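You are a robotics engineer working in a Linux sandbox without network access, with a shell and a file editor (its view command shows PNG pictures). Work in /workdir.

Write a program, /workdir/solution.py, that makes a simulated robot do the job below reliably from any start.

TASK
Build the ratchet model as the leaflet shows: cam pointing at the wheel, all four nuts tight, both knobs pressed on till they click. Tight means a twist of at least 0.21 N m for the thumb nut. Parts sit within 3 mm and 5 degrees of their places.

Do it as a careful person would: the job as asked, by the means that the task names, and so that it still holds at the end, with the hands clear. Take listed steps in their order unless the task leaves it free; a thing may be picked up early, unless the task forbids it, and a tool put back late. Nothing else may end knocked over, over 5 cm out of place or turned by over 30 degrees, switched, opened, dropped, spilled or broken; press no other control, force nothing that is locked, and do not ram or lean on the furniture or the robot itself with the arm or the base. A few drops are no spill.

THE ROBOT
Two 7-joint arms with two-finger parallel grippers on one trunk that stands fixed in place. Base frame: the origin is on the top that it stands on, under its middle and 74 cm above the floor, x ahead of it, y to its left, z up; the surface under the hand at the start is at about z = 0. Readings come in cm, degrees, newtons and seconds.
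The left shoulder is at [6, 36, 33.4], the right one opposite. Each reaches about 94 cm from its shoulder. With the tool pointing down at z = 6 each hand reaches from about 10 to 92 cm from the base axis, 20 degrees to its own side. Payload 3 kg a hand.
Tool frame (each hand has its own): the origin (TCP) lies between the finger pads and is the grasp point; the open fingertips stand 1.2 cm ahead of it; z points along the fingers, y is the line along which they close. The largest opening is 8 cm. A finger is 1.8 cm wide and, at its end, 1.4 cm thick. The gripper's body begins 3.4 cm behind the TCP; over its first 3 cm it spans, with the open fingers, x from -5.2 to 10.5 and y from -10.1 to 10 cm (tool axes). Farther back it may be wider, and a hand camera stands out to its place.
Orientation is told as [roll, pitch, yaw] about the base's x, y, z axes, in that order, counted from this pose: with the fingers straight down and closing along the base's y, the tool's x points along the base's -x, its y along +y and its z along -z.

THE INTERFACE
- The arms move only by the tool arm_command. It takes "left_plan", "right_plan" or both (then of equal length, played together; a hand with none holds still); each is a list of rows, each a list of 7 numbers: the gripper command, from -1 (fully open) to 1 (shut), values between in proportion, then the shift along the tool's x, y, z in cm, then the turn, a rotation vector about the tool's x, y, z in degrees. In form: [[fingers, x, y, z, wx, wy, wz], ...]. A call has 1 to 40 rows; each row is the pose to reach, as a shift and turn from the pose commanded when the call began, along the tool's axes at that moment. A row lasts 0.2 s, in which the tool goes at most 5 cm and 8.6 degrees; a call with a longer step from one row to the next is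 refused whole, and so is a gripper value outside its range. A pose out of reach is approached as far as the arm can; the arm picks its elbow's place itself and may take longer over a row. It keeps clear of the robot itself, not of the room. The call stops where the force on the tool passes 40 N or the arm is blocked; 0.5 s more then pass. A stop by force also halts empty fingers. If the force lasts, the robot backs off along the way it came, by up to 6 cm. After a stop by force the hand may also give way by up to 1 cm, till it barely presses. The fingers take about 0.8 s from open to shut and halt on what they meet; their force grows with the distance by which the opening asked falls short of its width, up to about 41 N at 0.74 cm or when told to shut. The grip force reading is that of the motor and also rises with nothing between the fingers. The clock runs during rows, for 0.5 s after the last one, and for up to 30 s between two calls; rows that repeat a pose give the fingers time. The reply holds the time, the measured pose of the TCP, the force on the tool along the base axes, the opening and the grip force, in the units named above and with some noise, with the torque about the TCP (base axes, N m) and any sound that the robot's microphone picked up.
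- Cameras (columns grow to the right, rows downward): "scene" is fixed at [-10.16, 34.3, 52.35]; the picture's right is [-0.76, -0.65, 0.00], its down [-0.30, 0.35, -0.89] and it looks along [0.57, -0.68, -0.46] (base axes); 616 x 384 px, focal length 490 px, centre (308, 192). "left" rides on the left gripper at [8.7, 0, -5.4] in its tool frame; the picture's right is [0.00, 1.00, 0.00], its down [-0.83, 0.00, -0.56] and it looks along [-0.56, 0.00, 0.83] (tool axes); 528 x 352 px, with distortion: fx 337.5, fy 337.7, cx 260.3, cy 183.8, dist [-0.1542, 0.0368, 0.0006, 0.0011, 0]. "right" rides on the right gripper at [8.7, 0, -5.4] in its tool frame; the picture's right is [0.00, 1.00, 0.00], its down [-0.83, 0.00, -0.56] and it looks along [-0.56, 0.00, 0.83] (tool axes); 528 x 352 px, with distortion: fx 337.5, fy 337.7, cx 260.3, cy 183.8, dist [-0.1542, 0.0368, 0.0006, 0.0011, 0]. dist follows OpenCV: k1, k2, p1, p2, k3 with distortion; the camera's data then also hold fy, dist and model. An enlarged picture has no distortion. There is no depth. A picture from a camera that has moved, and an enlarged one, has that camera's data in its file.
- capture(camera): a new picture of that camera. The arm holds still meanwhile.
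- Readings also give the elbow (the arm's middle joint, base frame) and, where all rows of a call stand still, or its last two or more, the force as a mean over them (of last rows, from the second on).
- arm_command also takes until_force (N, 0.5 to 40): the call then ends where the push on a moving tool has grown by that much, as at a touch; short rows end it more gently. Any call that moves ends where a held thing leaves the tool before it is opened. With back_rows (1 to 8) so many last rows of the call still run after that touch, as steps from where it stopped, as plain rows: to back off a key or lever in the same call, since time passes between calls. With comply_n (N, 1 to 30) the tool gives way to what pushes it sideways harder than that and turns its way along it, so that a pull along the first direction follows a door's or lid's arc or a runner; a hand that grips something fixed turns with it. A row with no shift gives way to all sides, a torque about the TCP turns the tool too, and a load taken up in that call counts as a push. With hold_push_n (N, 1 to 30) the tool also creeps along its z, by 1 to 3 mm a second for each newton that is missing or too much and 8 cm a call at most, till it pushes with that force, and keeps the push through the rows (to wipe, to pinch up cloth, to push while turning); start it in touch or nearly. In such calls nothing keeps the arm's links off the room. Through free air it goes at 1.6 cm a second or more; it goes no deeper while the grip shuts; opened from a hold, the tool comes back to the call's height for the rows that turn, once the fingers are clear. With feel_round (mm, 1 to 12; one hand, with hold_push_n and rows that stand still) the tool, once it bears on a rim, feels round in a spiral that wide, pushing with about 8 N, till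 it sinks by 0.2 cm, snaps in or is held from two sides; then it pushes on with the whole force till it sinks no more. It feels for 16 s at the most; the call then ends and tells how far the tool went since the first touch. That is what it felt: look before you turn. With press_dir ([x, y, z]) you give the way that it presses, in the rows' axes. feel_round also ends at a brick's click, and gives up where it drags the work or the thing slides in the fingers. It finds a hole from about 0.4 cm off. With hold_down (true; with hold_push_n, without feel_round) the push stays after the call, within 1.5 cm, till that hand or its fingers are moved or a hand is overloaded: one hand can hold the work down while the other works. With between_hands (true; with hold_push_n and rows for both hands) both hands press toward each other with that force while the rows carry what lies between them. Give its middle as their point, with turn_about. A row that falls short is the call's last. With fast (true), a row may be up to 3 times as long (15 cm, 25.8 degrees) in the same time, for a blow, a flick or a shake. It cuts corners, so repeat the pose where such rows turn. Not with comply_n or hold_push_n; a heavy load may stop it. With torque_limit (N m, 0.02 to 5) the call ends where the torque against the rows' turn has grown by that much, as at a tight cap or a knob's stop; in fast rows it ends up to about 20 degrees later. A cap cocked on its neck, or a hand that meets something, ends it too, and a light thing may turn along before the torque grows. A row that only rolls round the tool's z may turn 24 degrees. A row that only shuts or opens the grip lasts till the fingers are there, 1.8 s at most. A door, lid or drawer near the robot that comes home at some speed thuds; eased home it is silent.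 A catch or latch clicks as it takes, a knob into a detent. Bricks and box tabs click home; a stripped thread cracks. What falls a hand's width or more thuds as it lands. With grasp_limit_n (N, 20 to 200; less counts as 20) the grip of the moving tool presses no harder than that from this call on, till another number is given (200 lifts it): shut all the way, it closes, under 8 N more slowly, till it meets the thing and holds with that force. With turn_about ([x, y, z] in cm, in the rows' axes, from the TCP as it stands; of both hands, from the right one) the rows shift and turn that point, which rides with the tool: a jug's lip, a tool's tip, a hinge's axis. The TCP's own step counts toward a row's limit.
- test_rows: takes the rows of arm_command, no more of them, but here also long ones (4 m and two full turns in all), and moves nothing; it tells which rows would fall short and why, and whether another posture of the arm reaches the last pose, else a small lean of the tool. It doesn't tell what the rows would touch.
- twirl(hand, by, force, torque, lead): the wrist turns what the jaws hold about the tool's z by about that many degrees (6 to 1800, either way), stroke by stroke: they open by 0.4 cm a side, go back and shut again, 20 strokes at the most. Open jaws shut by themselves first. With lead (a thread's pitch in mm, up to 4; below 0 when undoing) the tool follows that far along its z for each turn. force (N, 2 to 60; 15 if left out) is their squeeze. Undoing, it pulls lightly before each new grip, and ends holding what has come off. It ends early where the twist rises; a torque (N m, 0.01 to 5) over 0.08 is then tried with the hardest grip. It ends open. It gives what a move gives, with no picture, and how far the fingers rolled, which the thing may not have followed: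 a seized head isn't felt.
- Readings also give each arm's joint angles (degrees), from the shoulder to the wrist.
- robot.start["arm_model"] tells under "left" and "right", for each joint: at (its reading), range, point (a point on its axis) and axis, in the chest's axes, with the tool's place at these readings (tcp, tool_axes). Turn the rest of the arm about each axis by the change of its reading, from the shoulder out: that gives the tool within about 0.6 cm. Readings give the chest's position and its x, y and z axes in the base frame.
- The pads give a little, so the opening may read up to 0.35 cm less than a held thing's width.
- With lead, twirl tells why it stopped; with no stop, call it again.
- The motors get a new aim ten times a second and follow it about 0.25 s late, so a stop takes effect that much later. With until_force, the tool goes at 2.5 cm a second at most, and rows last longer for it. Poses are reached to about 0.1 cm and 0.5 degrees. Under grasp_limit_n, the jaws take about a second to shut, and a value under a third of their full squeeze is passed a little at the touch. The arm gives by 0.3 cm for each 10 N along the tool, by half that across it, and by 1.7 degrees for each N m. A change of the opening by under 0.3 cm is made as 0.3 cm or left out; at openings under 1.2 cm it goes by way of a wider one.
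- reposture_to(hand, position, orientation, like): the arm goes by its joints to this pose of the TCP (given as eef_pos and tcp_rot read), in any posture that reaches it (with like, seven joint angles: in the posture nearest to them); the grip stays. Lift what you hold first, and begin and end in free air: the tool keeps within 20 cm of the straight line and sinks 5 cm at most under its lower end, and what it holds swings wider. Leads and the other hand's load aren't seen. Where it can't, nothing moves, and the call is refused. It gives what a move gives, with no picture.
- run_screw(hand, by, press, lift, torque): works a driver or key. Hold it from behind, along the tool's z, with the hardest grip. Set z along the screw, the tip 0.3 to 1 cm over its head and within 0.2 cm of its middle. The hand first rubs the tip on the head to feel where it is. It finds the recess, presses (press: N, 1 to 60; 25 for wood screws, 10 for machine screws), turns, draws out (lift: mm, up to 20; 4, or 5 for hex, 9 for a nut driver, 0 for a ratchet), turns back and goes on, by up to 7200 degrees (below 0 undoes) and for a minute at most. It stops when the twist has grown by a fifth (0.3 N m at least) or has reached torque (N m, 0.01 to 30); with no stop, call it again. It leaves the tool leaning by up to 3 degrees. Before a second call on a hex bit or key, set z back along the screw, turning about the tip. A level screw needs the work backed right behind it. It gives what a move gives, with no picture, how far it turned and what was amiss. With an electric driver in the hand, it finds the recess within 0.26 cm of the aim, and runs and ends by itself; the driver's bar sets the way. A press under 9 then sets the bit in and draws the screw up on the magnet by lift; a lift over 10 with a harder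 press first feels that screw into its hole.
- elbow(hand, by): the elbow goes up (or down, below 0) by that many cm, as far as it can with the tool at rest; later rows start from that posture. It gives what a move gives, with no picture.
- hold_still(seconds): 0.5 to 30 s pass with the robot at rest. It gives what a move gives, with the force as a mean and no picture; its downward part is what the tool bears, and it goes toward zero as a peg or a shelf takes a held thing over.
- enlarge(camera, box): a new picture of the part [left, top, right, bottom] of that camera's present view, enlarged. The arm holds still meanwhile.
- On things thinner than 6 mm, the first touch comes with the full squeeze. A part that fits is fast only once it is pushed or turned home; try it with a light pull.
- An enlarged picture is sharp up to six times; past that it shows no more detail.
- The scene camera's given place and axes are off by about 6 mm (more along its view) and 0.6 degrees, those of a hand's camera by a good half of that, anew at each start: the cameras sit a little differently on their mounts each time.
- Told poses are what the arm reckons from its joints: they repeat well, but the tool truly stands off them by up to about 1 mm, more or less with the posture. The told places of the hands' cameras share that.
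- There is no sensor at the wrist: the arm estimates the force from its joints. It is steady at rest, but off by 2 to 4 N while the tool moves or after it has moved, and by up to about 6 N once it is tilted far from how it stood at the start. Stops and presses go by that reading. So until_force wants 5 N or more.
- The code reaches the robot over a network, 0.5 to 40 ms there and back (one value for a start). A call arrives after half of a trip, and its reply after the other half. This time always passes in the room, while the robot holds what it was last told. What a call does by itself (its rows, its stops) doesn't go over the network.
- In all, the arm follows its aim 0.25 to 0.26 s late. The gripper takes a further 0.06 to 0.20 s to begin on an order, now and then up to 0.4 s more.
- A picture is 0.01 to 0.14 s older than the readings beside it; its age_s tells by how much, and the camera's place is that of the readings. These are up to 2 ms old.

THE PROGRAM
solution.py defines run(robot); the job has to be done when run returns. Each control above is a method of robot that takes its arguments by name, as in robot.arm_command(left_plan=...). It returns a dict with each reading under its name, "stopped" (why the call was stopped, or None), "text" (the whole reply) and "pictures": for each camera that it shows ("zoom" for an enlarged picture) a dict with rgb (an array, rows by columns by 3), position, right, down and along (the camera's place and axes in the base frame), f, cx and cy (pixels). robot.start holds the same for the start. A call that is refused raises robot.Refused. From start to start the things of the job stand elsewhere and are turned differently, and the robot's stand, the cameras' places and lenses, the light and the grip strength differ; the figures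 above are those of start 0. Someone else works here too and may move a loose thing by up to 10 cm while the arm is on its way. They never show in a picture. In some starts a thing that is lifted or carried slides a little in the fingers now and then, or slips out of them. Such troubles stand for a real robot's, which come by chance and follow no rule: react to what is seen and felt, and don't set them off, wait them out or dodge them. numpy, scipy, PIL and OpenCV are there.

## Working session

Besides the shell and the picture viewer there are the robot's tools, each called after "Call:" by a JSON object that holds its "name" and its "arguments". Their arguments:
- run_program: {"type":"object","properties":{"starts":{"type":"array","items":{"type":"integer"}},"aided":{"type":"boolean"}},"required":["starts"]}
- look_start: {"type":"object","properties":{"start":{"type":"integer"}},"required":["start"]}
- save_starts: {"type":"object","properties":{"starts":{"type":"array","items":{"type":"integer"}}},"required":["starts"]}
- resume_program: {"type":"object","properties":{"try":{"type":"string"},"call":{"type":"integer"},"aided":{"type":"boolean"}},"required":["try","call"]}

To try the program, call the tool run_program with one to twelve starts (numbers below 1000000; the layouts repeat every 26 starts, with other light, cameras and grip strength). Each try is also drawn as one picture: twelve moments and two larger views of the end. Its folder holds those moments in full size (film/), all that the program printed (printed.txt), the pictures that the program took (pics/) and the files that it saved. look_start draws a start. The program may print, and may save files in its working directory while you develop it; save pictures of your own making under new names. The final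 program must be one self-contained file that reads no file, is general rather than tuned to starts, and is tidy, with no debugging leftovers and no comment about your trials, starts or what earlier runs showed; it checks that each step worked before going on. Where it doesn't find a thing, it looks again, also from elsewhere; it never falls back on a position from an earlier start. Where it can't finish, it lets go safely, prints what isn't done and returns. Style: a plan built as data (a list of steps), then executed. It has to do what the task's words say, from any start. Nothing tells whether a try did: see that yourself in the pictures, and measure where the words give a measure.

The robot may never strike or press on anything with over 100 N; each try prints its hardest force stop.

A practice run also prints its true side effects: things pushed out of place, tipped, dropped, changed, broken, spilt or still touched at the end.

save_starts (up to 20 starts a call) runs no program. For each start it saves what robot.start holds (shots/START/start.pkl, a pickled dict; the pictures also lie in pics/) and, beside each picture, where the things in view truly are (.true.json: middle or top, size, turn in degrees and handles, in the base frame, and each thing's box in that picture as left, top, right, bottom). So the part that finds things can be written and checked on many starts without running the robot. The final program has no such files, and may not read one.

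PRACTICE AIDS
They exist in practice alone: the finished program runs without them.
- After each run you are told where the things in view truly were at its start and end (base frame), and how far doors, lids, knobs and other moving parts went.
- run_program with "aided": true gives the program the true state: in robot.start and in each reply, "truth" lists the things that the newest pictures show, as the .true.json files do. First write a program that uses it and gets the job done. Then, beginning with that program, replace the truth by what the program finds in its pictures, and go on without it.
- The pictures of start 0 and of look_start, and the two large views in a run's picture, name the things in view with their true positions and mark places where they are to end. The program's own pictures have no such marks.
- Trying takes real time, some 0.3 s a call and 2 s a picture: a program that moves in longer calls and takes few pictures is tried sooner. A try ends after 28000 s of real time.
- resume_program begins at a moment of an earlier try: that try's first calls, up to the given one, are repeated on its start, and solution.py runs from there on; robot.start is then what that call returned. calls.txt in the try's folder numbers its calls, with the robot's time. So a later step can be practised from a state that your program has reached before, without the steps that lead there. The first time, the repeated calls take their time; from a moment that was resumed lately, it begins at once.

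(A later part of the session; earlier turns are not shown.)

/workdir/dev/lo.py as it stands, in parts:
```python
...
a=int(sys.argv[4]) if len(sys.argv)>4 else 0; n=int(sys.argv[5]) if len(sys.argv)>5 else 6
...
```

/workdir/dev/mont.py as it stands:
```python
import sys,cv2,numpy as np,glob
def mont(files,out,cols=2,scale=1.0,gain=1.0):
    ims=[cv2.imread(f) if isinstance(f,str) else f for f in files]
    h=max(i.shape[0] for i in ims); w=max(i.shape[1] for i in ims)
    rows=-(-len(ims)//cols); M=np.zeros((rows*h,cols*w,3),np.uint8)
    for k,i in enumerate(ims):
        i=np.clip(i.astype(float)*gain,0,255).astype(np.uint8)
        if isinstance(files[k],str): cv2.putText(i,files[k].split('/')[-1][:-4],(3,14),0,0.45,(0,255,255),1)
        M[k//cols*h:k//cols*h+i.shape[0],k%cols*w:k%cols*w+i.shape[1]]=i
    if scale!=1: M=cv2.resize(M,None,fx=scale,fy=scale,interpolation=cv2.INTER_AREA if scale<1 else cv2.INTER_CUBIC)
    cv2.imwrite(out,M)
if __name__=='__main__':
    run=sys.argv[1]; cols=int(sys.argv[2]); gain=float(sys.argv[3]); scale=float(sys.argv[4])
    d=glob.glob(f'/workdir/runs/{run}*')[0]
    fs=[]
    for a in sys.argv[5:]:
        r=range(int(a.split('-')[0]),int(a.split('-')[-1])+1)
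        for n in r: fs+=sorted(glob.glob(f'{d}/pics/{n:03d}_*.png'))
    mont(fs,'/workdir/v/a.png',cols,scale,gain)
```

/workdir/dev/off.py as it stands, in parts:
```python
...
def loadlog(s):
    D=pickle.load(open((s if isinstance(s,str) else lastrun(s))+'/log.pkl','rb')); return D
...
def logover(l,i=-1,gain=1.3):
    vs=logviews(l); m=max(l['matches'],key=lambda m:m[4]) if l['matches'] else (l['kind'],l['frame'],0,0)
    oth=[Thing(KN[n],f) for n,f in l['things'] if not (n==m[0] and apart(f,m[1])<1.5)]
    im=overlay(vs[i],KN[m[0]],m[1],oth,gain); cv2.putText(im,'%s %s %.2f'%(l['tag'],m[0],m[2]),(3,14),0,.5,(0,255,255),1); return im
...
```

Call:
{"name": "run_program", "arguments": {"starts": [14,0,4,6,7,8,12,15,17,19,20,22], "aided": true}}

```text
start 14: the program ran to its end; ended at 1776 s after 942 calls; force stops 0; side effects: none; picture: runs/063_start14/film.png
truly, at the start (base frame, cm): ratchet model base middle [32.5, -12.0, 3.7], turned -90.0 degrees; wide bronze bush middle [15.3, 9.9, 0.5], turned 101.0 degrees; toothed ratchet wheel middle [28.1, 11.6, 2.5], turned -106.0 degrees; green model pawl middle [24.8, -35.9, 1.1], turned -141.0 degrees; red model pawl middle [17.4, -25.7, 1.1], turned 135.0 degrees; yellow selector cam middle [12.2, 16.3, 2.9], turned 31.0 degrees; black spring block middle [40.9, -49.9, 1.1], turned 171.0 degrees; black spring block middle [14.5, -47.3, 1.1], turned 143.0 degrees; cover spacer middle [20.6, -10.0, 1.9], turned -155.0 degrees; cover spacer middle [49.7, -38.1, 1.9], turned -86.0 degrees; cover spacer middle [42.6, -43.8, 1.9], turned 21.0 degrees; cover spacer middle [59.9, -47.3, 1.9], turned -76.0 degrees; clear model cover middle [42.5, 13.0, 1.2], turned -90.0 degrees; thumb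 nut middle [41.8, -26.9, 0.8], turned -159.0 degrees; thumb nut middle [38.0, -34.4, 0.8], turned -84.0 degrees; thumb nut middle [32.1, -26.7, 0.8], turned -118.0 degrees
truly, at the end (base frame, cm): ratchet model base middle [32.5, -12.0, 3.7], turned -90.0 degrees; toothed ratchet wheel middle [32.5, -8.2, 5.1], turned -164.0 degrees; green model pawl middle [35.5, -14.6, 2.7], turned -90.0 degrees; red model pawl middle [29.5, -14.6, 2.7], turned -89.0 degrees; yellow selector cam middle [32.5, -14.5, 4.5], turned -89.0 degrees; black spring block middle [37.4, -13.8, 2.7], turned -89.0 degrees; black spring block middle [14.0, -51.1, 1.1], turned 160.0 degrees; cover spacer middle [20.6, -10.0, 1.9], turned -155.0 degrees; cover spacer middle [49.7, -38.1, 1.9], turned -86.0 degrees; cover spacer middle [42.6, -43.8, 1.9], turned 21.0 degrees; cover spacer middle [59.9, -47.3, 1.9], turned -76.0 degrees; clear model cover middle [42.5, 13.0, 1.2], turned -90.0 degrees; thumb nut middle [41.8, -26.9, 0.8], turned -159.0 degrees; thumb nut middle [38.0, -34.4, 0.8], turned -84.0 degrees; thumb nut middle [32.1, -26.7, 0.8], turned -118.0 degrees; thumb nut middle [33.9, -45.4, 0.8], turned 122.0 degrees
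therwise than was thought | 1186 put the spring block beside the red pawl: no way was found to bring the spring block to its place | 1652 put the spring block beside the red pawl: no way was found to bring the spring block to its place | 1676 put the spring block beside the red pawl: no way was found to bring the spring block to its place | 1696 put the spring block beside the red pawl: no way was found to bring the spring block to its place | 1716 put the spring block beside the red pawl: no way was found to bring the spring block to its place | 1736 put the spring block beside the red pawl: no way was found to bring the spring block to its place | 1755 put the spring block beside the red pawl: no way was found to bring the spring block to its place | 1775 put the spring block beside the red pawl: no way was found to bring the spring block to its place | 1775 GAVE UP 8 | 1775 real 2016s

start 0: the program ran to its end; ended at 1690 s after 1302 calls; force stops 1, the hardest at 40 N; side effects: none; picture: runs/063_start0/film.png
truly, at the start (base frame, cm): ratchet model base middle [33.4, -42.2, 3.7], turned -89.0 degrees; wide bronze bush middle [19.8, -37.3, 0.5], turned -49.0 degrees; toothed ratchet wheel middle [27.8, -16.1, 2.5], turned 102.0 degrees; green model pawl middle [27.2, -77.3, 1.1], turned 55.0 degrees; red model pawl middle [33.8, -71.2, 1.1], turned -111.0 degrees; yellow selector cam middle [12.8, -13.1, 2.9], turned -138.0 degrees; black spring block middle [55.3, -72.3, 1.1], turned 177.0 degrees; black spring block middle [47.4, -42.3, 1.1], turned 41.0 degrees; cover spacer middle [22.4, -54.4, 1.9], turned 57.0 degrees; cover spacer middle [63.8, -71.9, 1.9], turned -97.0 degrees; cover spacer middle [11.2, -66.9, 1.9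], turned 141.0 degrees; cover spacer middle [22.0, -73.1, 1.9], turned 87.0 degrees; clear model cover middle [42.5, -17.0, 1.2], turned -90.0 degrees; thumb nut middle [29.7, -57.6, 0.8], turned 49.0 degrees; thumb nut middle [42.6, -64.1, 0.8], turned -23.0 degrees; thumb nut middle [33.8, -63.1, 0.8], turned -111.0 degrees
truly, at the end (base frame, cm): ratchet model base middle [34.6, -41.5, 3.7], turned -93.0 degrees; toothed ratchet wheel middle [34.8, -37.7, 5.1], turned -65.0 degrees; green model pawl middle [37.4, -44.3, 2.7], turned -93.0 degrees; red model pawl middle [31.4, -43.9, 2.7], turned -92.0 degrees; yellow selector cam middle [34.4, -44.0, 4.5], turned -93.0 degrees; black spring block middle [39.2, -43.6, 2.7], turned -92.0 degrees; black spring block middle [29.7, -43.0, 2.7], turned 87.0 degrees; cover spacer middle [40.0, -50.8, 3.5], turned -69.0 degrees; cover spacer middle [41.0, -32.8, 3.5], turned 48.0 degrees; cover spacer middle [29.0, -32.2, 3.5], turned 123.0 degrees; cover spacer middle [28.1, -50.1, 3.5], turned 9.0 degrees; clear model cover middle [34.7, -41.5, 6.5], turned -93.0 degrees; thumb nut middle [40.0, -50.8, 6.6], turned 84.0 degrees; thumb nut middle [29.1, -32.2, 6.6], turned -168.0 degrees; thumb nut middle [28.0, -50.1, 6.6], turned -154.0 degrees; thumb nut middle [41.1, -32.9, 6.6], turned 148.0 degrees
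98 put the bush on the main post: the bush slipped out of the fingers | 709 put the cover on the spacers: the cover slipped out of the fingers | 1690 DONE | 1690 real 1590s

start 4: the program ran to its end; ended at 1968 s after 1411 calls; force stops 5, the hardest at 40 N; side effects: none; picture: runs/063_start4/film.png
truly, at the start (base frame, cm): ratchet model base middle [32.5, -52.0, 3.7], turned -90.0 degrees; wide bronze bush middle [20.2, -50.5, 0.5], turned -37.0 degrees; toothed ratchet wheel middle [26.4, -29.3, 2.5], turned -162.0 degrees; green model pawl middle [14.0, -56.1, 1.1], turned -18.0 degrees; red model pawl middle [17.2, -67.0, 1.1], turned -139.0 degrees; yellow selector cam middle [24.9, -17.5, 2.9], turned 125.0 degrees; black spring block middle [30.6, -78.5, 1.1], turned 15.0 degrees; black spring block middle [16.1, -74.2, 1.1], turned -32.0 degrees; cover spacer middle [36.7, -65.3, 1.9], turned -30.0 degrees; cover spacer middle [17.3, -80.8, 1.9], turned -102.0 degrees; cover spacer middle [46.3, -65.7, 1.9], turned -147.0 degrees; cover spacer middle [25.3, -69.6, 1.9], turned -145.0 degrees; clear model cover middle [42.0, -23.5, 1.2], turned -89.0 degrees; thumb nut middle [39.6, -70.8, 0.8], turned -134.0 degrees; thumb nut middle [52.4, -76.5, 0.8], turned -79.0 degrees; thumb nut middle [46.6, -70.8, 0.8], turned 132.0 degrees
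truly, at the end (base frame, cm): ratchet model base middle [34.6, -50.6, 3.7], turned -96.0 degrees; toothed ratchet wheel middle [35.0, -46.8, 5.1], turned -115.0 degrees; green model pawl middle [37.3, -53.5, 2.7], turned -95.0 degrees; red model pawl middle [31.3, -52.9, 2.7], turned -95.0 degrees; yellow selector cam middle [34.3, -53.1, 4.5], turned -94.0 degrees; black spring block middle [39.2, -52.9, 2.7], turned -94.0 degrees; black spring block middle [29.7, -52.0, 2.7], turned 85.0 degrees; cover spacer middle [39.7, -60.1, 3.5], turned -21.0 degrees; cover spacer middle [41.4, -42.3, 3.5], turned 71.0 degrees; clear model cover middle [34.5, -50.6, 6.5], turned -96.0 degrees; thumb nut middle [39.7, -60.1, 6.6], turned 6.0 degrees; thumb nut middle [41.4, -42.2, 6.6], turned -135.0 degrees; big purple knob middle [35.0, -46.8, 7.7], turned -158.0 degrees; small yellow knob middle [34.3, -53.6, 7.2], turned -27.0 degrees
218 put the red pawl on its pin: the red pawl slipped out of the fingers | 981 put the cover on the spacers: the cover slipped out of the fingers | 1005 put the cover on the spacers: the cover slipped out of the fingers | 1860 put the purple knob on its shaft: the purple knob is not where it was | 1879 put the purple knob on its shaft: the purple knob is not where it was | 1968 DONE | 1968 real 1980s

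start 6: the program ran to its end; ended at 1615 s after 1270 calls; force stops 5, the hardest at 40 N; side effects: none; picture: runs/063_start6/film.png
truly, at the start (base frame, cm): ratchet model base middle [30.6, -32.1, 3.7], turned -89.0 degrees; wide bronze bush middle [13.6, -18.0, 0.5], turned 12.0 degrees; toothed ratchet wheel middle [26.0, -2.5, 2.5], turned -85.0 degrees; yellow selector cam middle [15.4, 3.0, 2.9], turned 174.0 degrees; black spring block middle [12.5, -25.6, 1.1], turned -33.0 degrees; black spring block middle [44.8, -54.1, 1.1], turned -91.0 degrees; cover spacer middle [49.3, -40.1, 1.9], turned -38.0 degrees; cover spacer middle [37.0, -52.3, 1.9], turned 155.0 degrees; cover spacer middle [46.5, -48.6, 1.9], turned -125.0 degrees; clear model cover middle [41.5, -5.8, 1.2], turned -93.0 degrees; thumb nut middle [28.6, -46.3, 0.8], turned -105.0 degrees; thumb nut middle [35.8, -47.6, 0.8], turned -137.0 degrees; thumb nut middle [38.9, -60.6, 0.8], turned 134.0 degrees; thumb nut middle [45.6, -66.4, 0.8], turned -56.0 degrees; big purple knob middle [47.8, -29.1, 1.6], turned 131.0 degrees; small yellow knob middle [43.7, -40.3, 1.1], turned 113.0 degrees
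truly, at the end (base frame, cm): ratchet model base middle [35.5, -31.3, 3.7], turned -95.0 degrees; toothed ratchet wheel middle [35.9, -27.5, 5.1], turned 65.0 degrees; green model pawl middle [38.3, -34.2, 2.7], turned -96.0 degrees; red model pawl middle [32.3, -33.6, 2.7], turned -96.0 degrees; yellow selector cam middle [35.3, -33.8, 4.5], turned -95.0 degrees; black spring block middle [30.6, -32.6, 2.7], turned 84.0 degrees; black spring block middle [40.1, -33.5, 2.7], turned -95.0 degrees; cover spacer middle [40.6, -40.8, 3.5], turned 89.0 degrees; cover spacer middle [30.4, -21.8, 3.5], turned 151.0 degrees; cover spacer middle [42.3, -22.9, 3.5], turned 128.0 degrees; cover spacer middle [28.7, -39.8, 3.5], turned 171.0 degrees; clear model cover middle [35.4, -31.3, 6.5], turned -95.0 degrees; thumb nut middle [28.7, -39.7, 6.6], turned -170.0 degrees; thumb nut middle [40.7, -40.8, 6.6], turned -132.0 degrees; thumb nut middle [30.4, -21.8, 6.6], turned -79.0 degrees; thumb nut middle [42.3, -22.9, 6.6], turned -153.0 degrees
911 put the thumb nut on stud 2: the thumb nut is not where it was | 1615 DONE | 1615 real 1444s

start 7: the program ran to its end; ended at 1493 s after 1192 calls; force stops 3, the hardest at 40 N; side effects: none; picture: runs/063_start7/film.png
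truly, at the start (base frame, cm): ratchet model base middle [30.5, -10.0, 3.7], turned -91.0 degrees; wide bronze bush middle [20.0, -26.0, 0.5], turned 1.0 degrees; toothed ratchet wheel middle [18.9, 9.6, 2.5], turned -116.0 degrees; green model pawl middle [32.1, -34.5, 1.1], turned -17.0 degrees; red model pawl middle [49.4, -37.2, 1.1], turned -95.0 degrees; yellow selector cam middle [27.6, 26.4, 2.9], turned -44.0 degrees; black spring block middle [17.6, -3.6, 1.1], turned -136.0 degrees; black spring block middle [11.6, -15.3, 1.1], turned 71.0 degrees; cover spacer middle [39.8, -40.1, 1.9], turned -46.0 degrees; cover spacer middle [42.2, -20.1, 1.9], turned -131.0 degrees; cover spacer middle [43.3, -9.1, 1.9], turned -157.0 degrees; cover spacer middle [26.8, -25.6, 1.9], turned -16.0 degrees; clear model cover middle [43.0, 14.5, 1.2], turned -94.0 degrees; thumb nut middle [43.9, -30.0, 0.8], turned -27.0 degrees; thumb nut middle [24.8, -34.6, 0.8], turned -146.0 degrees; thumb nut middle [36.3, -27.6, 0.8], turned 66.0 degrees
truly, at the end (base frame, cm): ratchet model base middle [30.1, -10.1, 3.7], turned -93.0 degrees; toothed ratchet wheel middle [30.4, -6.3, 5.1], turned -173.0 degrees; green model pawl middle [33.0, -12.8, 2.7], turned -92.0 degrees; red model pawl middle [27.0, -12.5, 2.7], turned -92.0 degrees; yellow selector cam middle [30.1, -12.5, 4.5], turned -93.0 degrees; black spring block middle [34.8, -12.1, 2.7], turned -93.0 degrees; black spring block middle [25.3, -11.7, 2.7], turned 87.0 degrees; cover spacer middle [36.5, -1.4, 3.5], turned -74.0 degrees; cover spacer middle [35.8, -19.4, 3.5], turned 19.0 degrees; clear model cover middle [30.2, -10.1, 6.5], turned -93.0 degrees; thumb nut middle [24.6, -0.8, 6.6], turned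 82.0 degrees; thumb nut middle [23.7, -18.8, 6.6], turned 30.0 degrees; thumb nut middle [35.7, -19.4, 6.6], turned 17.0 degrees; thumb nut middle [36.6, -1.4, 6.6], turned -60.0 degrees; big purple knob middle [30.4, -6.3, 7.7], turned 166.0 degrees; small yellow knob middle [30.0, -13.1, 7.2], turned 27.0 degrees
267 put the cam between the pawls, pointing at the wheel: the cam does not sit well | 1493 DONE | 1493 real 1328s

start 8: the program ran to its end; ended at 2203 s after 1538 calls; force stops 4, the hardest at 40 N; side effects: none; picture: runs/063_start8/film.png
truly, at the start (base frame, cm): ratchet model base middle [32.9, -9.8, 3.7], turned -86.0 degrees; toothed ratchet wheel middle [26.4, 10.9, 2.5], turned 77.0 degrees; green model pawl middle [19.6, -1.1, 1.1], turned -166.0 degrees; red model pawl middle [29.0, -36.9, 1.1], turned 89.0 degrees; black spring block middle [19.0, -23.0, 1.1], turned -9.0 degrees; black spring block middle [21.6, -37.4, 1.1], turned -100.0 degrees; cover spacer middle [58.9, -42.5, 1.9], turned 153.0 degrees; cover spacer middle [48.0, -43.5, 1.9], turned -60.0 degrees; cover spacer middle [56.8, -48.5, 1.9], turned 101.0 degrees; cover spacer middle [36.9, -26.0, 1.9], turned -52.0 degrees; clear model cover middle [41.2, 14.5, 1.2], turned -94.0 degrees; thumb nut middle [46.6, -17.4, 0.8], turned -130.0 degrees; thumb nut middle [30.4, -26.5, 0.8], turned 165.0 degrees; thumb nut middle [34.6, -35.9, 0.8], turned -41.0 degrees; thumb nut middle [35.6, -48.6, 0.8], turned -152.0 degrees; big purple knob middle [45.9, -8.9, 1.6], turned -52.0 degrees
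truly, at the end (base frame, cm): ratchet model base middle [32.7, -9.8, 3.7], turned -87.0 degrees; toothed ratchet wheel middle [32.6, -6.0, 5.1], turned 8.0 degrees; green model pawl middle [35.9, -12.3, 2.7], turned -87.0 degrees; red model pawl middle [29.9, -12.5, 2.7], turned -87.0 degrees; yellow selector cam middle [32.9, -12.3, 4.5], turned -89.0 degrees; black spring block middle [37.6, -11.4, 2.7], turned -87.0 degrees; black spring block middle [28.1, -11.8, 2.7], turned 93.0 degrees; cover spacer middle [38.3, -0.5, 3.5], turned 55.0 degrees; cover spacer middle [39.1, -18.5, 3.5], turned 2.0 degrees; clear model cover middle [32.7, -9.8, 6.5], turned -87.0 degrees; thumb nut middle [39.1, -18.5, 6.6], turned 21.0 degrees; thumb nut middle [38.3, -0.5, 6.6], turned 18.0 degrees; big purple knob middle [32.6, -6.0, 7.7], turned -144.0 degrees; small yellow knob middle [32.9, -12.8, 7.2], turned -142.0 degrees
162 put the green pawl on its pin: the green pawl slipped out of the fingers | 436 put the green pawl on its pin: the green pawl slipped out of the fingers | 494 put the green pawl on its pin: the green pawl slipped out of the fingers | 550 put the green pawl on its pin: the green pawl slipped out of the fingers | 690 put the green pawl on its pin: the green pawl slipped out of the fingers | 1210 put the cover on the spacers: the cover does not go onto its post | 1289 put the thumb nut on stud 1: the thumb nut slipped out of the fingers | 2203 DONE | 2203 real 2325s

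start 12: the program ran to its end; ended at 1655 s after 1273 calls; force stops 1, the hardest at 40 N; side effects: none; picture: runs/063_start12/film.png
truly, at the start (base frame, cm): ratchet model base middle [29.7, -31.0, 3.7], turned -98.0 degrees; wide bronze bush middle [8.0, -16.8, 0.5], turned -163.0 degrees; toothed ratchet wheel middle [26.2, -3.1, 2.5], turned 8.0 degrees; green model pawl middle [47.7, -54.5, 1.1], turned -1.0 degrees; red model pawl middle [25.7, -63.6, 1.1], turned -94.0 degrees; yellow selector cam middle [28.5, 5.6, 2.9], turned -55.0 degrees; black spring block middle [22.0, -54.1, 1.1], turned -157.0 degrees; black spring block middle [41.1, -56.7, 1.1], turned -80.0 degrees; cover spacer middle [36.7, -48.1, 1.9], turned 165.0 degrees; cover spacer middle [33.3, -64.3, 1.9], turned 163.0 degrees; cover spacer middle [27.5, -49.2, 1.9], turned 4.0 degrees; cover spacer middle [52.8, -62.2, 1.9], turned -163.0 degrees; clear model cover middle [42.8, -4.6, 1.2], turned -89.0 degrees; thumb nut middle [42.5, -47.7, 0.8], turned -98.0 degrees; thumb nut middle [36.2, -54.4, 0.8], turned 152.0 degrees; thumb nut middle [27.3, -53.8, 0.8], turned -113.0 degrees
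truly, at the end (base frame, cm): ratchet model base middle [34.5, -17.8, 3.7], turned -131.0 degrees; toothed ratchet wheel middle [37.0, -14.9, 5.1], turned 177.0 degrees; green model pawl middle [35.2, -21.7, 2.7], turned -131.0 degrees; red model pawl middle [30.6, -17.8, 2.7], turned -131.0 degrees; yellow selector cam middle [33.0, -19.6, 4.5], turned -130.0 degrees; black spring block middle [29.8, -16.0, 2.7], turned 49.0 degrees; black spring block middle [37.0, -22.2, 2.7], turned -130.0 degrees; cover spacer middle [35.8, -7.0, 3.5], turned 175.0 degrees; cover spacer middle [44.9, -14.8, 3.5], turned 90.0 degrees; clear model cover middle [34.5, -17.7, 6.5], turned -131.0 degrees; thumb nut middle [33.3, -28.5, 6.6], turned -31.0 degrees; thumb nut middle [35.8, -7.0, 6.6], turned -85.0 degrees; thumb nut middle [45.0, -14.8, 6.6], turned -79.0 degrees; big purple knob middle [37.0, -14.9, 7.7], turned -55.0 degrees; small yellow knob middle [32.6, -20.0, 7.2], turned -173.0 degrees
468 put the spacer on stud 2: the right hand fell short | 970 put the thumb nut on stud 2: the thumb nut is not where it was | 1655 DONE | 1655 real 1452s

start 15: the program ran to its end; ended at 1669 s after 1298 calls; force stops 4, the hardest at 40 N; side effects: none; picture: runs/063_start15/film.png
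truly, at the start (base frame, cm): ratchet model base middle [24.9, -9.9, 3.7], turned 5.0 degrees; wide bronze bush middle [39.2, -0.2, 0.5], turned 16.0 degrees; toothed ratchet wheel middle [12.5, 9.7, 2.5], turned 4.0 degrees; green model pawl middle [21.1, -38.9, 1.1], turned 108.0 degrees; red model pawl middle [17.5, -26.9, 1.1], turned 132.0 degrees; yellow selector cam middle [25.1, 5.9, 2.9], turned -66.0 degrees; black spring block middle [46.1, -16.9, 1.1], turned 89.0 degrees; black spring block middle [46.5, -48.7, 1.1], turned -73.0 degrees; cover spacer middle [25.3, -28.5, 1.9], turned -144.0 degrees; cover spacer middle [48.8, -36.4, 1.9], turned -67.0 degrees; cover spacer middle [22.4, -47.7, 1.9], turned -175.0 degrees; cover spacer middle [32.4, -22.8, 1.9], turned -37.0 degrees; clear model cover middle [39.3, 16.7, 1.2], turned -95.0 degrees; thumb nut middle [37.7, -27.6, 0.8], turned -139.0 degrees; thumb nut middle [46.7, -31.6, 0.8], turned 122.0 degrees; thumb nut middle [39.8, -39.2, 0.8], turned 42.0 degrees
truly, at the end (base frame, cm): ratchet model base middle [25.5, -8.7, 3.7], turned -3.0 degrees; toothed ratchet wheel middle [21.7, -8.5, 5.1], turned 177.0 degrees; green model pawl middle [28.2, -5.9, 2.7], turned -2.0 degrees; red model pawl middle [27.9, -11.9, 2.7], turned -3.0 degrees; yellow selector cam middle [27.9, -8.9, 4.5], turned -2.0 degrees; black spring block middle [27.5, -4.1, 2.7], turned -3.0 degrees; black spring block middle [27.0, -13.6, 2.7], turned 177.0 degrees; cover spacer middle [34.1, -15.2, 3.5], turned 132.0 degrees; cover spacer middle [34.8, -3.3, 3.5], turned -145.0 degrees; clear model cover middle [25.5, -8.8, 6.5], turned -4.0 degrees; thumb nut middle [34.8, -3.3, 6.6], turned -13.0 degrees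; thumb nut middle [34.1, -15.3, 6.6], turned -157.0 degrees; thumb nut middle [16.9, -2.2, 6.6], turned -140.0 degrees; thumb nut middle [16.1, -14.2, 6.6], turned 8.0 degrees; big purple knob middle [21.7, -8.5, 7.7], turned 142.0 degrees; small yellow knob middle [28.5, -8.9, 7.2], turned -67.0 degrees
278 put the red pawl on its pin: the red pawl is not where it was | 1669 DONE | 1669 real 1655s

start 17: the program ran to its end; ended at 1886 s after 1438 calls; force stops 5, the hardest at 40 N; side effects: none; picture: runs/063_start17/film.png
truly, at the start (base frame, cm): ratchet model base middle [32.5, -42.0, 3.7], turned -90.0 degrees; wide bronze bush middle [24.0, -28.0, 0.5], turned -7.0 degrees; toothed ratchet wheel middle [21.8, -19.0, 2.5], turned 119.0 degrees; green model pawl middle [36.4, -78.7, 1.1], turned 7.0 degrees; red model pawl middle [15.1, -65.9, 1.1], turned -5.0 degrees; yellow selector cam middle [20.1, -4.8, 2.9], turned -83.0 degrees; black spring block middle [46.9, -52.9, 1.1], turned 4.0 degrees; cover spacer middle [27.8, -56.6, 1.9], turned -82.0 degrees; cover spacer middle [61.3, -70.5, 1.9], turned -132.0 degrees; cover spacer middle [20.4, -61.0, 1.9], turned 130.0 degrees; cover spacer middle [38.4, -57.3, 1.9], turned 103.0 degrees; clear model cover middle [42.7, -17.4, 1.2], turned -98.0 degrees; thumb nut middle [44.2, -57.5, 0.8], turned -174.0 degrees; thumb nut middle [29.9, -63.6, 0.8], turned -50.0 degrees; thumb nut middle [36.7, -72.5, 0.8], turned 81.0 degrees; thumb nut middle [28.5, -74.1, 0.8], turned 67.0 degrees
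truly, at the end (base frame, cm): ratchet model base middle [34.3, -40.2, 3.7], turned -95.0 degrees; toothed ratchet wheel middle [34.7, -36.4, 5.1], turned 75.0 degrees; green model pawl middle [37.2, -43.0, 2.7], turned -97.0 degrees; red model pawl middle [31.2, -42.5, 2.7], turned -95.0 degrees; yellow selector cam middle [34.1, -42.6, 4.5], turned -94.0 degrees; black spring block middle [39.0, -42.4, 2.7], turned -95.0 degrees; black spring block middle [29.4, -41.6, 2.7], turned 85.0 degrees; cover spacer middle [27.6, -48.7, 3.5], turned -89.0 degrees; cover spacer middle [41.0, -31.8, 3.5], turned -31.0 degrees; cover spacer middle [29.1, -30.8, 3.5], turned 10.0 degrees; cover spacer middle [39.5, -49.7, 3.5], turned 94.0 degrees; clear model cover middle [34.4, -40.2, 6.5], turned -95.0 degrees; thumb nut middle [39.5, -49.7, 6.6], turned -75.0 degrees; thumb nut middle [27.6, -48.7, 6.6], turned -108.0 degrees; thumb nut middle [29.1, -30.7, 6.6], turned -61.0 degrees; thumb nut middle [41.0, -31.7, 6.6], turned -34.0 degrees
331 put the cam between the pawls, pointing at the wheel: the cam stands otherwise than was thought | 1676 press the yellow knob on: the yellow knob did not click | 1706 press the yellow knob on: the yellow knob did not click | 1736 press the yellow knob on: the yellow knob did not click | 1766 press the yellow knob on: the yellow knob did not click | 1796 press the yellow knob on: the yellow knob did not click | 1826 press the yellow knob on: the yellow knob did not click | 1856 press the yellow knob on: the yellow knob did not click | 1886 press the yellow knob on: the yellow knob did not click | 1886 GAVE UP 25 | 1886 real 1841s

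start 19: the program ran to its end; ended at 1688 s after 1290 calls; force stops 1, the hardest at 40 N; side effects: none; picture: runs/063_start19/film.png
truly, at the start (base frame, cm): ratchet model base middle [19.1, -3.6, 3.7], turned -177.0 degrees; wide bronze bush middle [25.7, 12.4, 0.5], turned -133.0 degrees; toothed ratchet wheel middle [16.0, 13.6, 2.5], turned 115.0 degrees; green model pawl middle [21.0, -18.9, 1.1], turned 82.0 degrees; red model pawl middle [30.4, -44.5, 1.1], turned 3.0 degrees; yellow selector cam middle [26.4, 21.3, 2.9], turned -108.0 degrees; black spring block middle [41.8, -27.0, 1.1], turned -90.0 degrees; black spring block middle [47.1, -36.8, 1.1], turned -161.0 degrees; cover spacer middle [43.6, -12.3, 1.9], turned 91.0 degrees; cover spacer middle [60.3, -40.1, 1.9], turned -75.0 degrees; cover spacer middle [10.2, -18.7, 1.9], turned 74.0 degrees; cover spacer middle [31.8, -17.7, 1.9], turned -160.0 degrees; clear model cover middle [43.4, 13.6, 1.2], turned -87.0 degrees; thumb nut middle [26.8, -29.4, 0.8], turned -100.0 degrees; thumb nut middle [36.4, -31.2, 0.8], turned -86.0 degrees; thumb nut middle [36.8, -42.6, 0.8], turned 96.0 degrees
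truly, at the end (base frame, cm): ratchet model base middle [24.0, -4.1, 3.7], turned 169.0 degrees; toothed ratchet wheel middle [27.7, -4.8, 5.1], turned 53.0 degrees; green model pawl middle [20.8, -6.6, 2.7], turned 169.0 degrees; red model pawl middle [22.0, -0.6, 2.7], turned 170.0 degrees; yellow selector cam middle [21.6, -3.6, 4.5], turned 169.0 degrees; black spring block middle [21.3, -8.5, 2.7], turned 170.0 degrees; black spring block middle [23.1, 1.0, 2.7], turned -11.0 degrees; cover spacer middle [33.9, 0.2, 3.5], turned 97.0 degrees; cover spacer middle [14.0, -8.3, 3.5], turned -90.0 degrees; cover spacer middle [16.2, 3.5, 3.5], turned 24.0 degrees; clear model cover middle [24.0, -4.1, 6.5], turned 169.0 degrees; thumb nut middle [14.0, -8.3, 6.6], turned -80.0 degrees; thumb nut middle [16.3, 3.5, 6.6], turned -122.0 degrees; thumb nut middle [33.9, 0.1, 6.6], turned -146.0 degrees; thumb nut middle [31.7, -11.7, 6.6], turned 126.0 degrees; big purple knob middle [30.7, -34.4, 1.6], turned 41.0 degrees
1518 press the yellow knob on: the yellow knob did not click | 1541 press the yellow knob on: the yellow knob did not click | 1566 press the yellow knob on: the yellow knob did not click | 1591 press the yellow knob on: the yellow knob did not click | 1615 press the yellow knob on: the yellow knob did not click | 1640 press the yellow knob on: the yellow knob did not click | 1664 press the yellow knob on: the yellow knob did not click | 1688 press the yellow knob on: the yellow knob did not click | 1688 GAVE UP 25 | 1688 real 1631s

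start 20: the program ran to its end; ended at 1851 s after 1470 calls; force stops 5, the hardest at 40 N; side effects: none; picture: runs/063_start20/film.png
truly, at the start (base frame, cm): ratchet model base middle [25.4, -44.9, 3.7], turned 93.0 degrees; wide bronze bush middle [37.8, -34.0, 0.5], turned -38.0 degrees; toothed ratchet wheel middle [7.2, -21.3, 2.5], turned -145.0 degrees; green model pawl middle [30.1, -76.9, 1.1], turned 73.0 degrees; red model pawl middle [47.2, -73.8, 1.1], turned 51.0 degrees; yellow selector cam middle [21.8, -14.4, 2.9], turned 40.0 degrees; black spring block middle [24.7, -81.2, 1.1], turned -43.0 degrees; black spring block middle [38.2, -51.9, 1.1], turned -37.0 degrees; cover spacer middle [54.7, -73.4, 1.9], turned 34.0 degrees; cover spacer middle [20.1, -69.6, 1.9], turned -147.0 degrees; cover spacer middle [50.0, -64.7, 1.9], turned -16.0 degrees; cover spacer middle [48.4, -56.2, 1.9], turned -135.0 degrees; clear model cover middle [42.6, -14.9, 1.2], turned -89.0 degrees; thumb nut middle [38.4, -46.4, 0.8], turned -158.0 degrees; thumb nut middle [36.2, -61.6, 0.8], turned -80.0 degrees; thumb nut middle [26.4, -67.6, 0.8], turned -144.0 degrees
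truly, at the end (base frame, cm): ratchet model base middle [34.5, -54.6, 3.7], turned 96.0 degrees; toothed ratchet wheel middle [34.9, -58.3, 5.1], turned 117.0 degrees; green model pawl middle [31.3, -52.3, 2.7], turned 96.0 degrees; red model pawl middle [37.2, -51.7, 2.7], turned 96.0 degrees; yellow selector cam middle [34.3, -52.2, 4.5], turned 93.0 degrees; black spring block middle [39.1, -52.3, 2.7], turned -84.0 degrees; black spring block middle [29.6, -53.3, 2.7], turned 96.0 degrees; cover spacer middle [41.5, -63.0, 3.5], turned -128.0 degrees; cover spacer middle [29.5, -64.1, 3.5], turned -159.0 degrees; cover spacer middle [39.6, -45.1, 3.5], turned -177.0 degrees; cover spacer middle [27.7, -46.2, 3.5], turned 107.0 degrees; clear model cover middle [34.5, -54.6, 6.5], turned 95.0 degrees; thumb nut middle [27.7, -46.2, 6.6], turned 125.0 degrees; thumb nut middle [29.5, -64.1, 6.6], turned -29.0 degrees; thumb nut middle [39.6, -45.0, 6.6], turned -47.0 degrees; thumb nut middle [41.4, -62.9, 6.6], turned -93.0 degrees
198 make room for the works: the thumb nut is not where it was | 328 put the wheel on the bush: the right hand fell short | 347 put the wheel on the bush: reposture_to was refused: it found no way there; nothing moved | 841 put the thumb nut on stud 1: the thumb nut is not where it was | 1673 press the yellow knob on: the yellow knob did not click | 1698 press the yellow knob on: the yellow knob did not click | 1723 press the yellow knob on: the yellow knob did not click | 1749 press the yellow knob on: the yellow knob did not click | 1774 press the yellow knob on: the yellow knob did not click | 1800 press the yellow knob on: the yellow knob did not click | 1825 press the yellow knob on: the yellow knob did not click | 1850 press the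 yellow knob on: the yellow knob did not click | 1850 GAVE UP 25 | 1850 real 1658s

start 22: the program ran to its end; ended at 1390 s after 1124 calls; force stops 2, the hardest at 40 N; side effects: none; picture: runs/063_start22/film.png
truly, at the start (base frame, cm): ratchet model base middle [34.9, -12.0, 3.7], turned -93.0 degrees; wide bronze bush middle [12.2, -5.7, 0.5], turned -155.0 degrees; toothed ratchet wheel middle [13.2, 18.7, 2.5], turned -144.0 degrees; green model pawl middle [44.8, -44.7, 1.1], turned -78.0 degrees; red model pawl middle [23.8, -27.7, 1.1], turned 21.0 degrees; yellow selector cam middle [26.2, 16.4, 2.9], turned 168.0 degrees; black spring block middle [15.4, -16.0, 1.1], turned -122.0 degrees; black spring block middle [22.0, -13.5, 1.1], turned -25.0 degrees; cover spacer middle [49.7, -46.8, 1.9], turned 180.0 degrees; cover spacer middle [57.1, -41.3, 1.9], turned 3.0 degrees; cover spacer middle [38.3, -28.2, 1.9], turned -49.0 degrees; cover spacer middle [44.2, -37.4, 1.9], turned 9.0 degrees; clear model cover middle [43.8, 14.2, 1.2], turned -90.0 degrees; thumb nut middle [31.8, -32.4, 0.8], turned -101.0 degrees; thumb nut middle [44.9, -32.8, 0.8], turned -89.0 degrees; thumb nut middle [37.2, -41.0, 0.8], turned -57.0 degrees
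truly, at the end (base frame, cm): ratchet model base middle [34.7, -12.0, 3.7], turned -94.0 degrees; toothed ratchet wheel middle [35.0, -8.2, 5.1], turned -90.0 degrees; green model pawl middle [37.6, -14.8, 2.7], turned -94.0 degrees; red model pawl middle [31.6, -14.4, 2.7], turned -94.0 degrees; yellow selector cam middle [34.6, -14.5, 4.5], turned -94.0 degrees; black spring block middle [29.9, -13.5, 2.7], turned 87.0 degrees; black spring block middle [39.4, -14.1, 2.7], turned -94.0 degrees; cover spacer middle [41.3, -3.5, 3.5], turned 146.0 degrees; cover spacer middle [29.4, -2.7, 3.5], turned -125.0 degrees; cover spacer middle [40.1, -21.4, 3.5], turned 113.0 degrees; cover spacer middle [28.1, -20.6, 3.5], turned -47.0 degrees; clear model cover middle [34.9, -12.0, 6.5], turned -94.0 degrees; thumb nut middle [28.1, -20.6, 6.6], turned 58.0 degrees; thumb nut middle [40.1, -21.4, 6.6], turned -151.0 degrees; thumb nut middle [29.4, -2.6, 6.6], turned 127.0 degrees; thumb nut middle [41.3, -3.5, 6.6], turned -135.0 degrees
497 put the cover on the spacers: the cover is not between the fingers | 1390 DONE | 1390 real 1216s
```

```bash
cd /workdir/runs && for s in 17 19 20 22; do echo "-- $s"; awk '/== step 24/{f=1} f' 063_start$s/dbg.txt | head -22 | cut -c1-165; done; grep -h rss 063_*/dbg.txt | tr '\n' ' '
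```

```text
-- 17
1615 == step 24 put the yellow knob on its shaft
1615   take yellow knob right lean 0 lift [ 0.   0.  10.5] cost 13/39 
1622    223 hover yellow knob [ 46.38 -46.95  -0.    -1.21] d [-0.07 -0.02 -0.   -2.52] 0.79/1.00 
1627    224 grasp yellow knob [ 46.46 -46.95  -0.03   4.38] d [ 0.08 -0.   -0.03  3.07] 0.65/0.96 
1630    width 2.5 34.0
1634    REF [ -34.    7.    6. -152.   40.  160.   47.] -> [ -41.    8.   38. -147.  122.  193.  114.] [ 43.4 -47.6  13. ] guard 15.9>14.5 w 2.5
1636    REF [ -34.    7.   19. -150.   81.  176.   81.] -> [ -41.    8.   38. -147.  122.  193.  114.] [ 43.4 -47.6  13. ] guard 15.6>14.5 w 2.5
1641    225 hold yellow knob [ 34.11 -43.01  10.36 115.51] d [-0.04  0.19 -0.09  0.  ] 0.73/0.58 
1641    226 base base [ 34.34 -40.21  -0.03 -94.67] d [-0.05 -0.02  0.01 -0.08] 1.00/0.50 T [34.3, -40.2, 3.7] -95.0 t0
1643    227 hold yellow knob [ 34.11 -43.24   8.05 115.12] d [-0.    0.04 -0.02  0.01] 0.81/0.59 
1643    228 base base [ 34.33 -40.23  -0.03 -94.66] d [-0.01 -0.02 -0.    0.01] 0.96/0.54 T [34.3, -40.2, 3.7] -95.0 t0
1646    down 0.89 [ 1.4 -0.9  2.1]
1647    down 0.88 [0.9 0.1 2.6]
1653    STOP stopped in row 3 (right hand): it sank and bears again, or is held from two sides; the commanded pose is now t
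1653    SOUND : snap
1653    STOP stopped in row 3 (right hand): it sank and bears again, or is held from two sides; the commanded pose is now t
1653    SOUND : snap
1654    down -0.30 [ 1.4 -0.8  0.8]
1657    229 base base [ 34.33 -40.24  -0.02 -94.65] d [-0.01 -0.    0.01  0.02] 0.98/0.63 T [34.3, -40.2, 3.7] -95.0 t0
1657    230 placed yellow knob [ 34.06 -43.17   6.   116.38] d [-0.03  0.06 -0.26  1.02] 0.88/1.00 
1657    placed [ 0.06 -0.   -0.26  1.02]
1658 == step 25 press the yellow knob on
-- 19
1456 == step 24 put the yellow knob on its shaft
1456   take yellow knob right lean 0 lift [ 0.   0.  10.5] cost 11/18 
1463    210 hover yellow knob [ 47.8  -22.46   0.    -8.02] d [-0.15  0.    0.   -2.31] 0.82/1.00 
1468    211 grasp yellow knob [ 47.94 -22.41   0.01 -17.82] d [  0.13   0.05   0.01 -12.11] 0.51/0.73 
1471    width 2.5 28.5
1477    212 hold yellow knob [ 20.82  -3.44  11.03 -26.3 ] d [-0.25  0.08  0.47 -0.39] 0.93/0.38 
1477    213 base base [ 23.97  -4.05  -0.01 169.09] d [-0.05  0.04 -0.01  0.05] 1.00/0.64 T [24.0, -4.1, 3.7] 169.0 t0
1480    214 hold yellow knob [ 21.04  -3.52   8.12 -25.9 ] d [ 0.   -0.   -0.    0.01] 0.97/0.38 
1480    215 base base [ 23.96  -4.06  -0.   169.06] d [-0.01 -0.01  0.01 -0.03] 1.00/0.63 T [24.0, -4.1, 3.7] 169.0 t0
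1482    down 1.53 [1.  1.4 0.1]
1483    down 1.43 [1.4 1.5 0.1]
1492    STOP stopped in row 3 (right hand): it sank and bears again, or is held from two sides; the commanded pose is now t
1492    STOP stopped in row 3 (right hand): it sank and bears again, or is held from two sides; the commanded pose is now t
1494    SOUND : snap
1494    SOUND : snap
1494    down 0.42 [ 3.4  1.5 -1.3]
1495    down 0.41 [1.9 1.5 1.5]
1499    216 base base [ 23.95  -4.06  -0.02 169.11] d [-0.01  0.   -0.02  0.05] 1.00/0.78 T [24.0, -4.1, 3.7] 169.0 t0
1499    217 placed yellow knob [ 21.06  -3.5    5.93 -33.07] d [ 0.05 -0.   -0.33 -7.27] 0.86/1.00 
1499    placed [ 0.05  0.02 -0.33 -7.27]
1500 == step 25 press the yellow knob on
1505    218 base base [ 23.98  -4.07  -0.01 169.04] d [ 0.03 -0.01  0.02 -0.06] 1.00/0.57 T [24.0, -4.1, 3.7] 169.0 t0
-- 20
1606 == step 24 put the yellow knob on its shaft
1606   take yellow knob right lean 0 lift [ 0.   0.  10.5] cost 20/51 
1611    250 hover yellow knob [ 48.11 -46.15  -0.    -0.54] d [-0.12 -0.1  -0.   -2.17] 0.81/1.00 
1616    251 grasp yellow knob [ 48.19 -46.14   0.02   0.26] d [ 0.08  0.01  0.02 -1.37] 0.74/0.80 
1620    width 2.52 24.9
1625    252 hold yellow knob [ 34.14 -51.6   10.51 -98.66] d [-0.   -0.04 -0.03  0.01] 0.53/0.46 
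1625    253 base base [ 34.49 -54.5    0.01  95.74] d [0.06 0.04 0.06 0.  ] 1.00/0.64 T [34.5, -54.6, 3.7] 96.0 t0
1628    254 hold yellow knob [ 34.17 -51.3    8.45 -98.79] d [-0.02  0.17  0.34 -0.03] 0.93/0.44 
1628    255 base base [ 34.49 -54.51   0.01  95.75] d [ 0.   -0.01 -0.    0.  ] 1.00/0.64 T [34.5, -54.6, 3.7] 96.0 t0
1630    down 1.44 [-1.9  1.5  0.3]
1631    down 1.40 [-2.1  0.6  0. ]
1634    STOP stopped in row 3 (right hand): it sank and bears again, or is held from two sides; the commanded pose is now t
1634    STOP stopped in row 3 (right hand): it sank and bears again, or is held from two sides; the commanded pose is now t
1635    down 0.76 [-1.   0.9  0.9]
1648    STOP stopped in row 3 (right hand): it sank and bears again, or is held from two sides; the commanded pose is now t
1648    SOUND : snap
1648    STOP stopped in row 3 (right hand): it sank and bears again, or is held from two sides; the commanded pose is now t
1648    SOUND : snap
1650    down 0.35 [-0.5 -0.3  2.4]
1653    256 base base [ 34.5  -54.48  -0.02  95.62] d [ 0.01  0.02 -0.03 -0.13] 1.00/0.77 T [34.5, -54.6, 3.7] 96.0 t0
1653    257 placed yellow knob [  34.16  -51.57    6.01 -100.66] d [-0.04 -0.07 -0.25 -1.71] 0.75/1.00 
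1653    placed [ 0.08 -0.03 -0.25 -1.71]
-- 22
1269 == step 24 put the yellow knob on its shaft
1269   take yellow knob right lean 0 lift [ 0.   0.  10.5] cost 37/14 
1277    195 hover yellow knob [ 49.31 -11.28  -0.     1.85] d [-0.22  0.26 -0.   -2.58] 0.86/1.00 
1282    196 grasp yellow knob [ 49.42 -11.29  -0.03   7.8 ] d [ 0.11 -0.01 -0.03  3.36] 0.70/0.78 
1285    width 2.51 34.9
1292    197 hold yellow knob [ 34.46 -14.87  10.5  115.76] d [ 0.03  0.09 -0.03  0.02] 0.72/0.43 
1292    198 base base [ 34.72 -12.04  -0.01 -94.19] d [ 0.03 -0.07  0.    0.01] 0.88/0.54 T [34.7, -12.0, 3.7] -94.0 t0
1294    199 hold yellow knob [ 34.58 -15.11   8.25 116.19] d [ 0.01 -0.05  0.17 -0.07] 0.96/0.42 
1294    200 base base [ 34.72 -12.03  -0.   -94.19] d [-0.    0.    0.01 -0.  ] 0.89/0.56 T [34.7, -12.0, 3.7] -94.0 t0
1297    down 0.24 [-1.4  0.5  2.4]
1298    down 0.20 [-0.9 -0.2  2. ]
1300    down 0.15 [-1.1  0.1  3.5]
1301    down 0.11 [-4.3  0.  11.5]
1306    201 base base [ 34.72 -12.04   0.02 -94.23] d [ 0.   -0.01  0.02 -0.04] 0.90/0.71 T [34.7, -12.0, 3.7] -94.0 t0
1306    202 placed yellow knob [ 34.49 -15.01   6.1  117.36] d [-0.01  0.03 -0.19  1.35] 0.90/1.00 
1306    placed [ 0.03 -0.   -0.19  1.35]
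1307 == step 25 press the yellow knob on
1313    203 base base [ 34.72 -12.06  -0.02 -94.16] d [ 0.01 -0.02 -0.04  0.07] 1.00/0.57 T [34.7, -12.0, 3.7] -94.0 t0
1319    SOUND : snap
1319    SOUND : snap
1319    pressed True [-1.1  1.2  2.3] [ 0.08 -0.02 -0.1 ]
1322 == step 26 put the purple knob on its shaft
1690  rss 280 cpu 151 1655  rss 261 cpu 104 1775  rss 392 cpu 736 1669  rss 259 cpu 164 1886  rss 286 cpu 192 1688  rss 271 cpu 163 1850  rss 309 cpu 140 1390  rss 269 cpu 89 1968  rss 361 cpu 261 1615  rss 268 cpu 118 1493  rss 245 cpu 95 2203  rss 364 cpu 466 
```

```bash
cd /workdir/dev && export OMP_NUM_THREADS=1 OPENBLAS_NUM_THREADS=1 && cat lo.py | head -20; cat > _a.py <<'EOF'
from off import *
ims=[]
for s,ii in ((19,(210,211,212)),(20,(251,252,254)),(17,(224,225,227))):
    L=loadlog(f'/workdir/runs/063_start{s}')['log']
    ims.append(np.hstack([cv2.resize(logover(L[i]),(480,320)) for i in ii]))
cv2.imwrite('/workdir/v/a.png',np.vstack(ims))
EOF
python3 _a.py
```

```text
# lo.py RUN tag[,tag] [kind] [first] [count] : montage of logged views
from off import *
D=loadlog(rundir(sys.argv[1])); tags=sys.argv[2].split(','); kind=sys.argv[3] if len(sys.argv)>3 else ''
L=[l for l in D['log'] if (l['tag'] in tags or tags==['all']) and (kind in l['kind'] or kind=='-')]
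a=int(sys.argv[4]) if len(sys.argv)>4 else 0; n=int(sys.argv[5]) if len(sys.argv)>5 else 6
ims=[cv2.resize(logover(l),(528,352)) for l in L[a:][:n]]; print(len(L),[l['views'][0]['side'] for l in L[a:][:n]])
c=min(3,len(ims)) if len(ims)!=4 else 2
while len(ims)%c: ims.append(ims[0]*0)
cv2.imwrite('/workdir/v/a.png',np.vstack([np.hstack(ims[i:i+c]) for i in range(0,len(ims),c)]))
```

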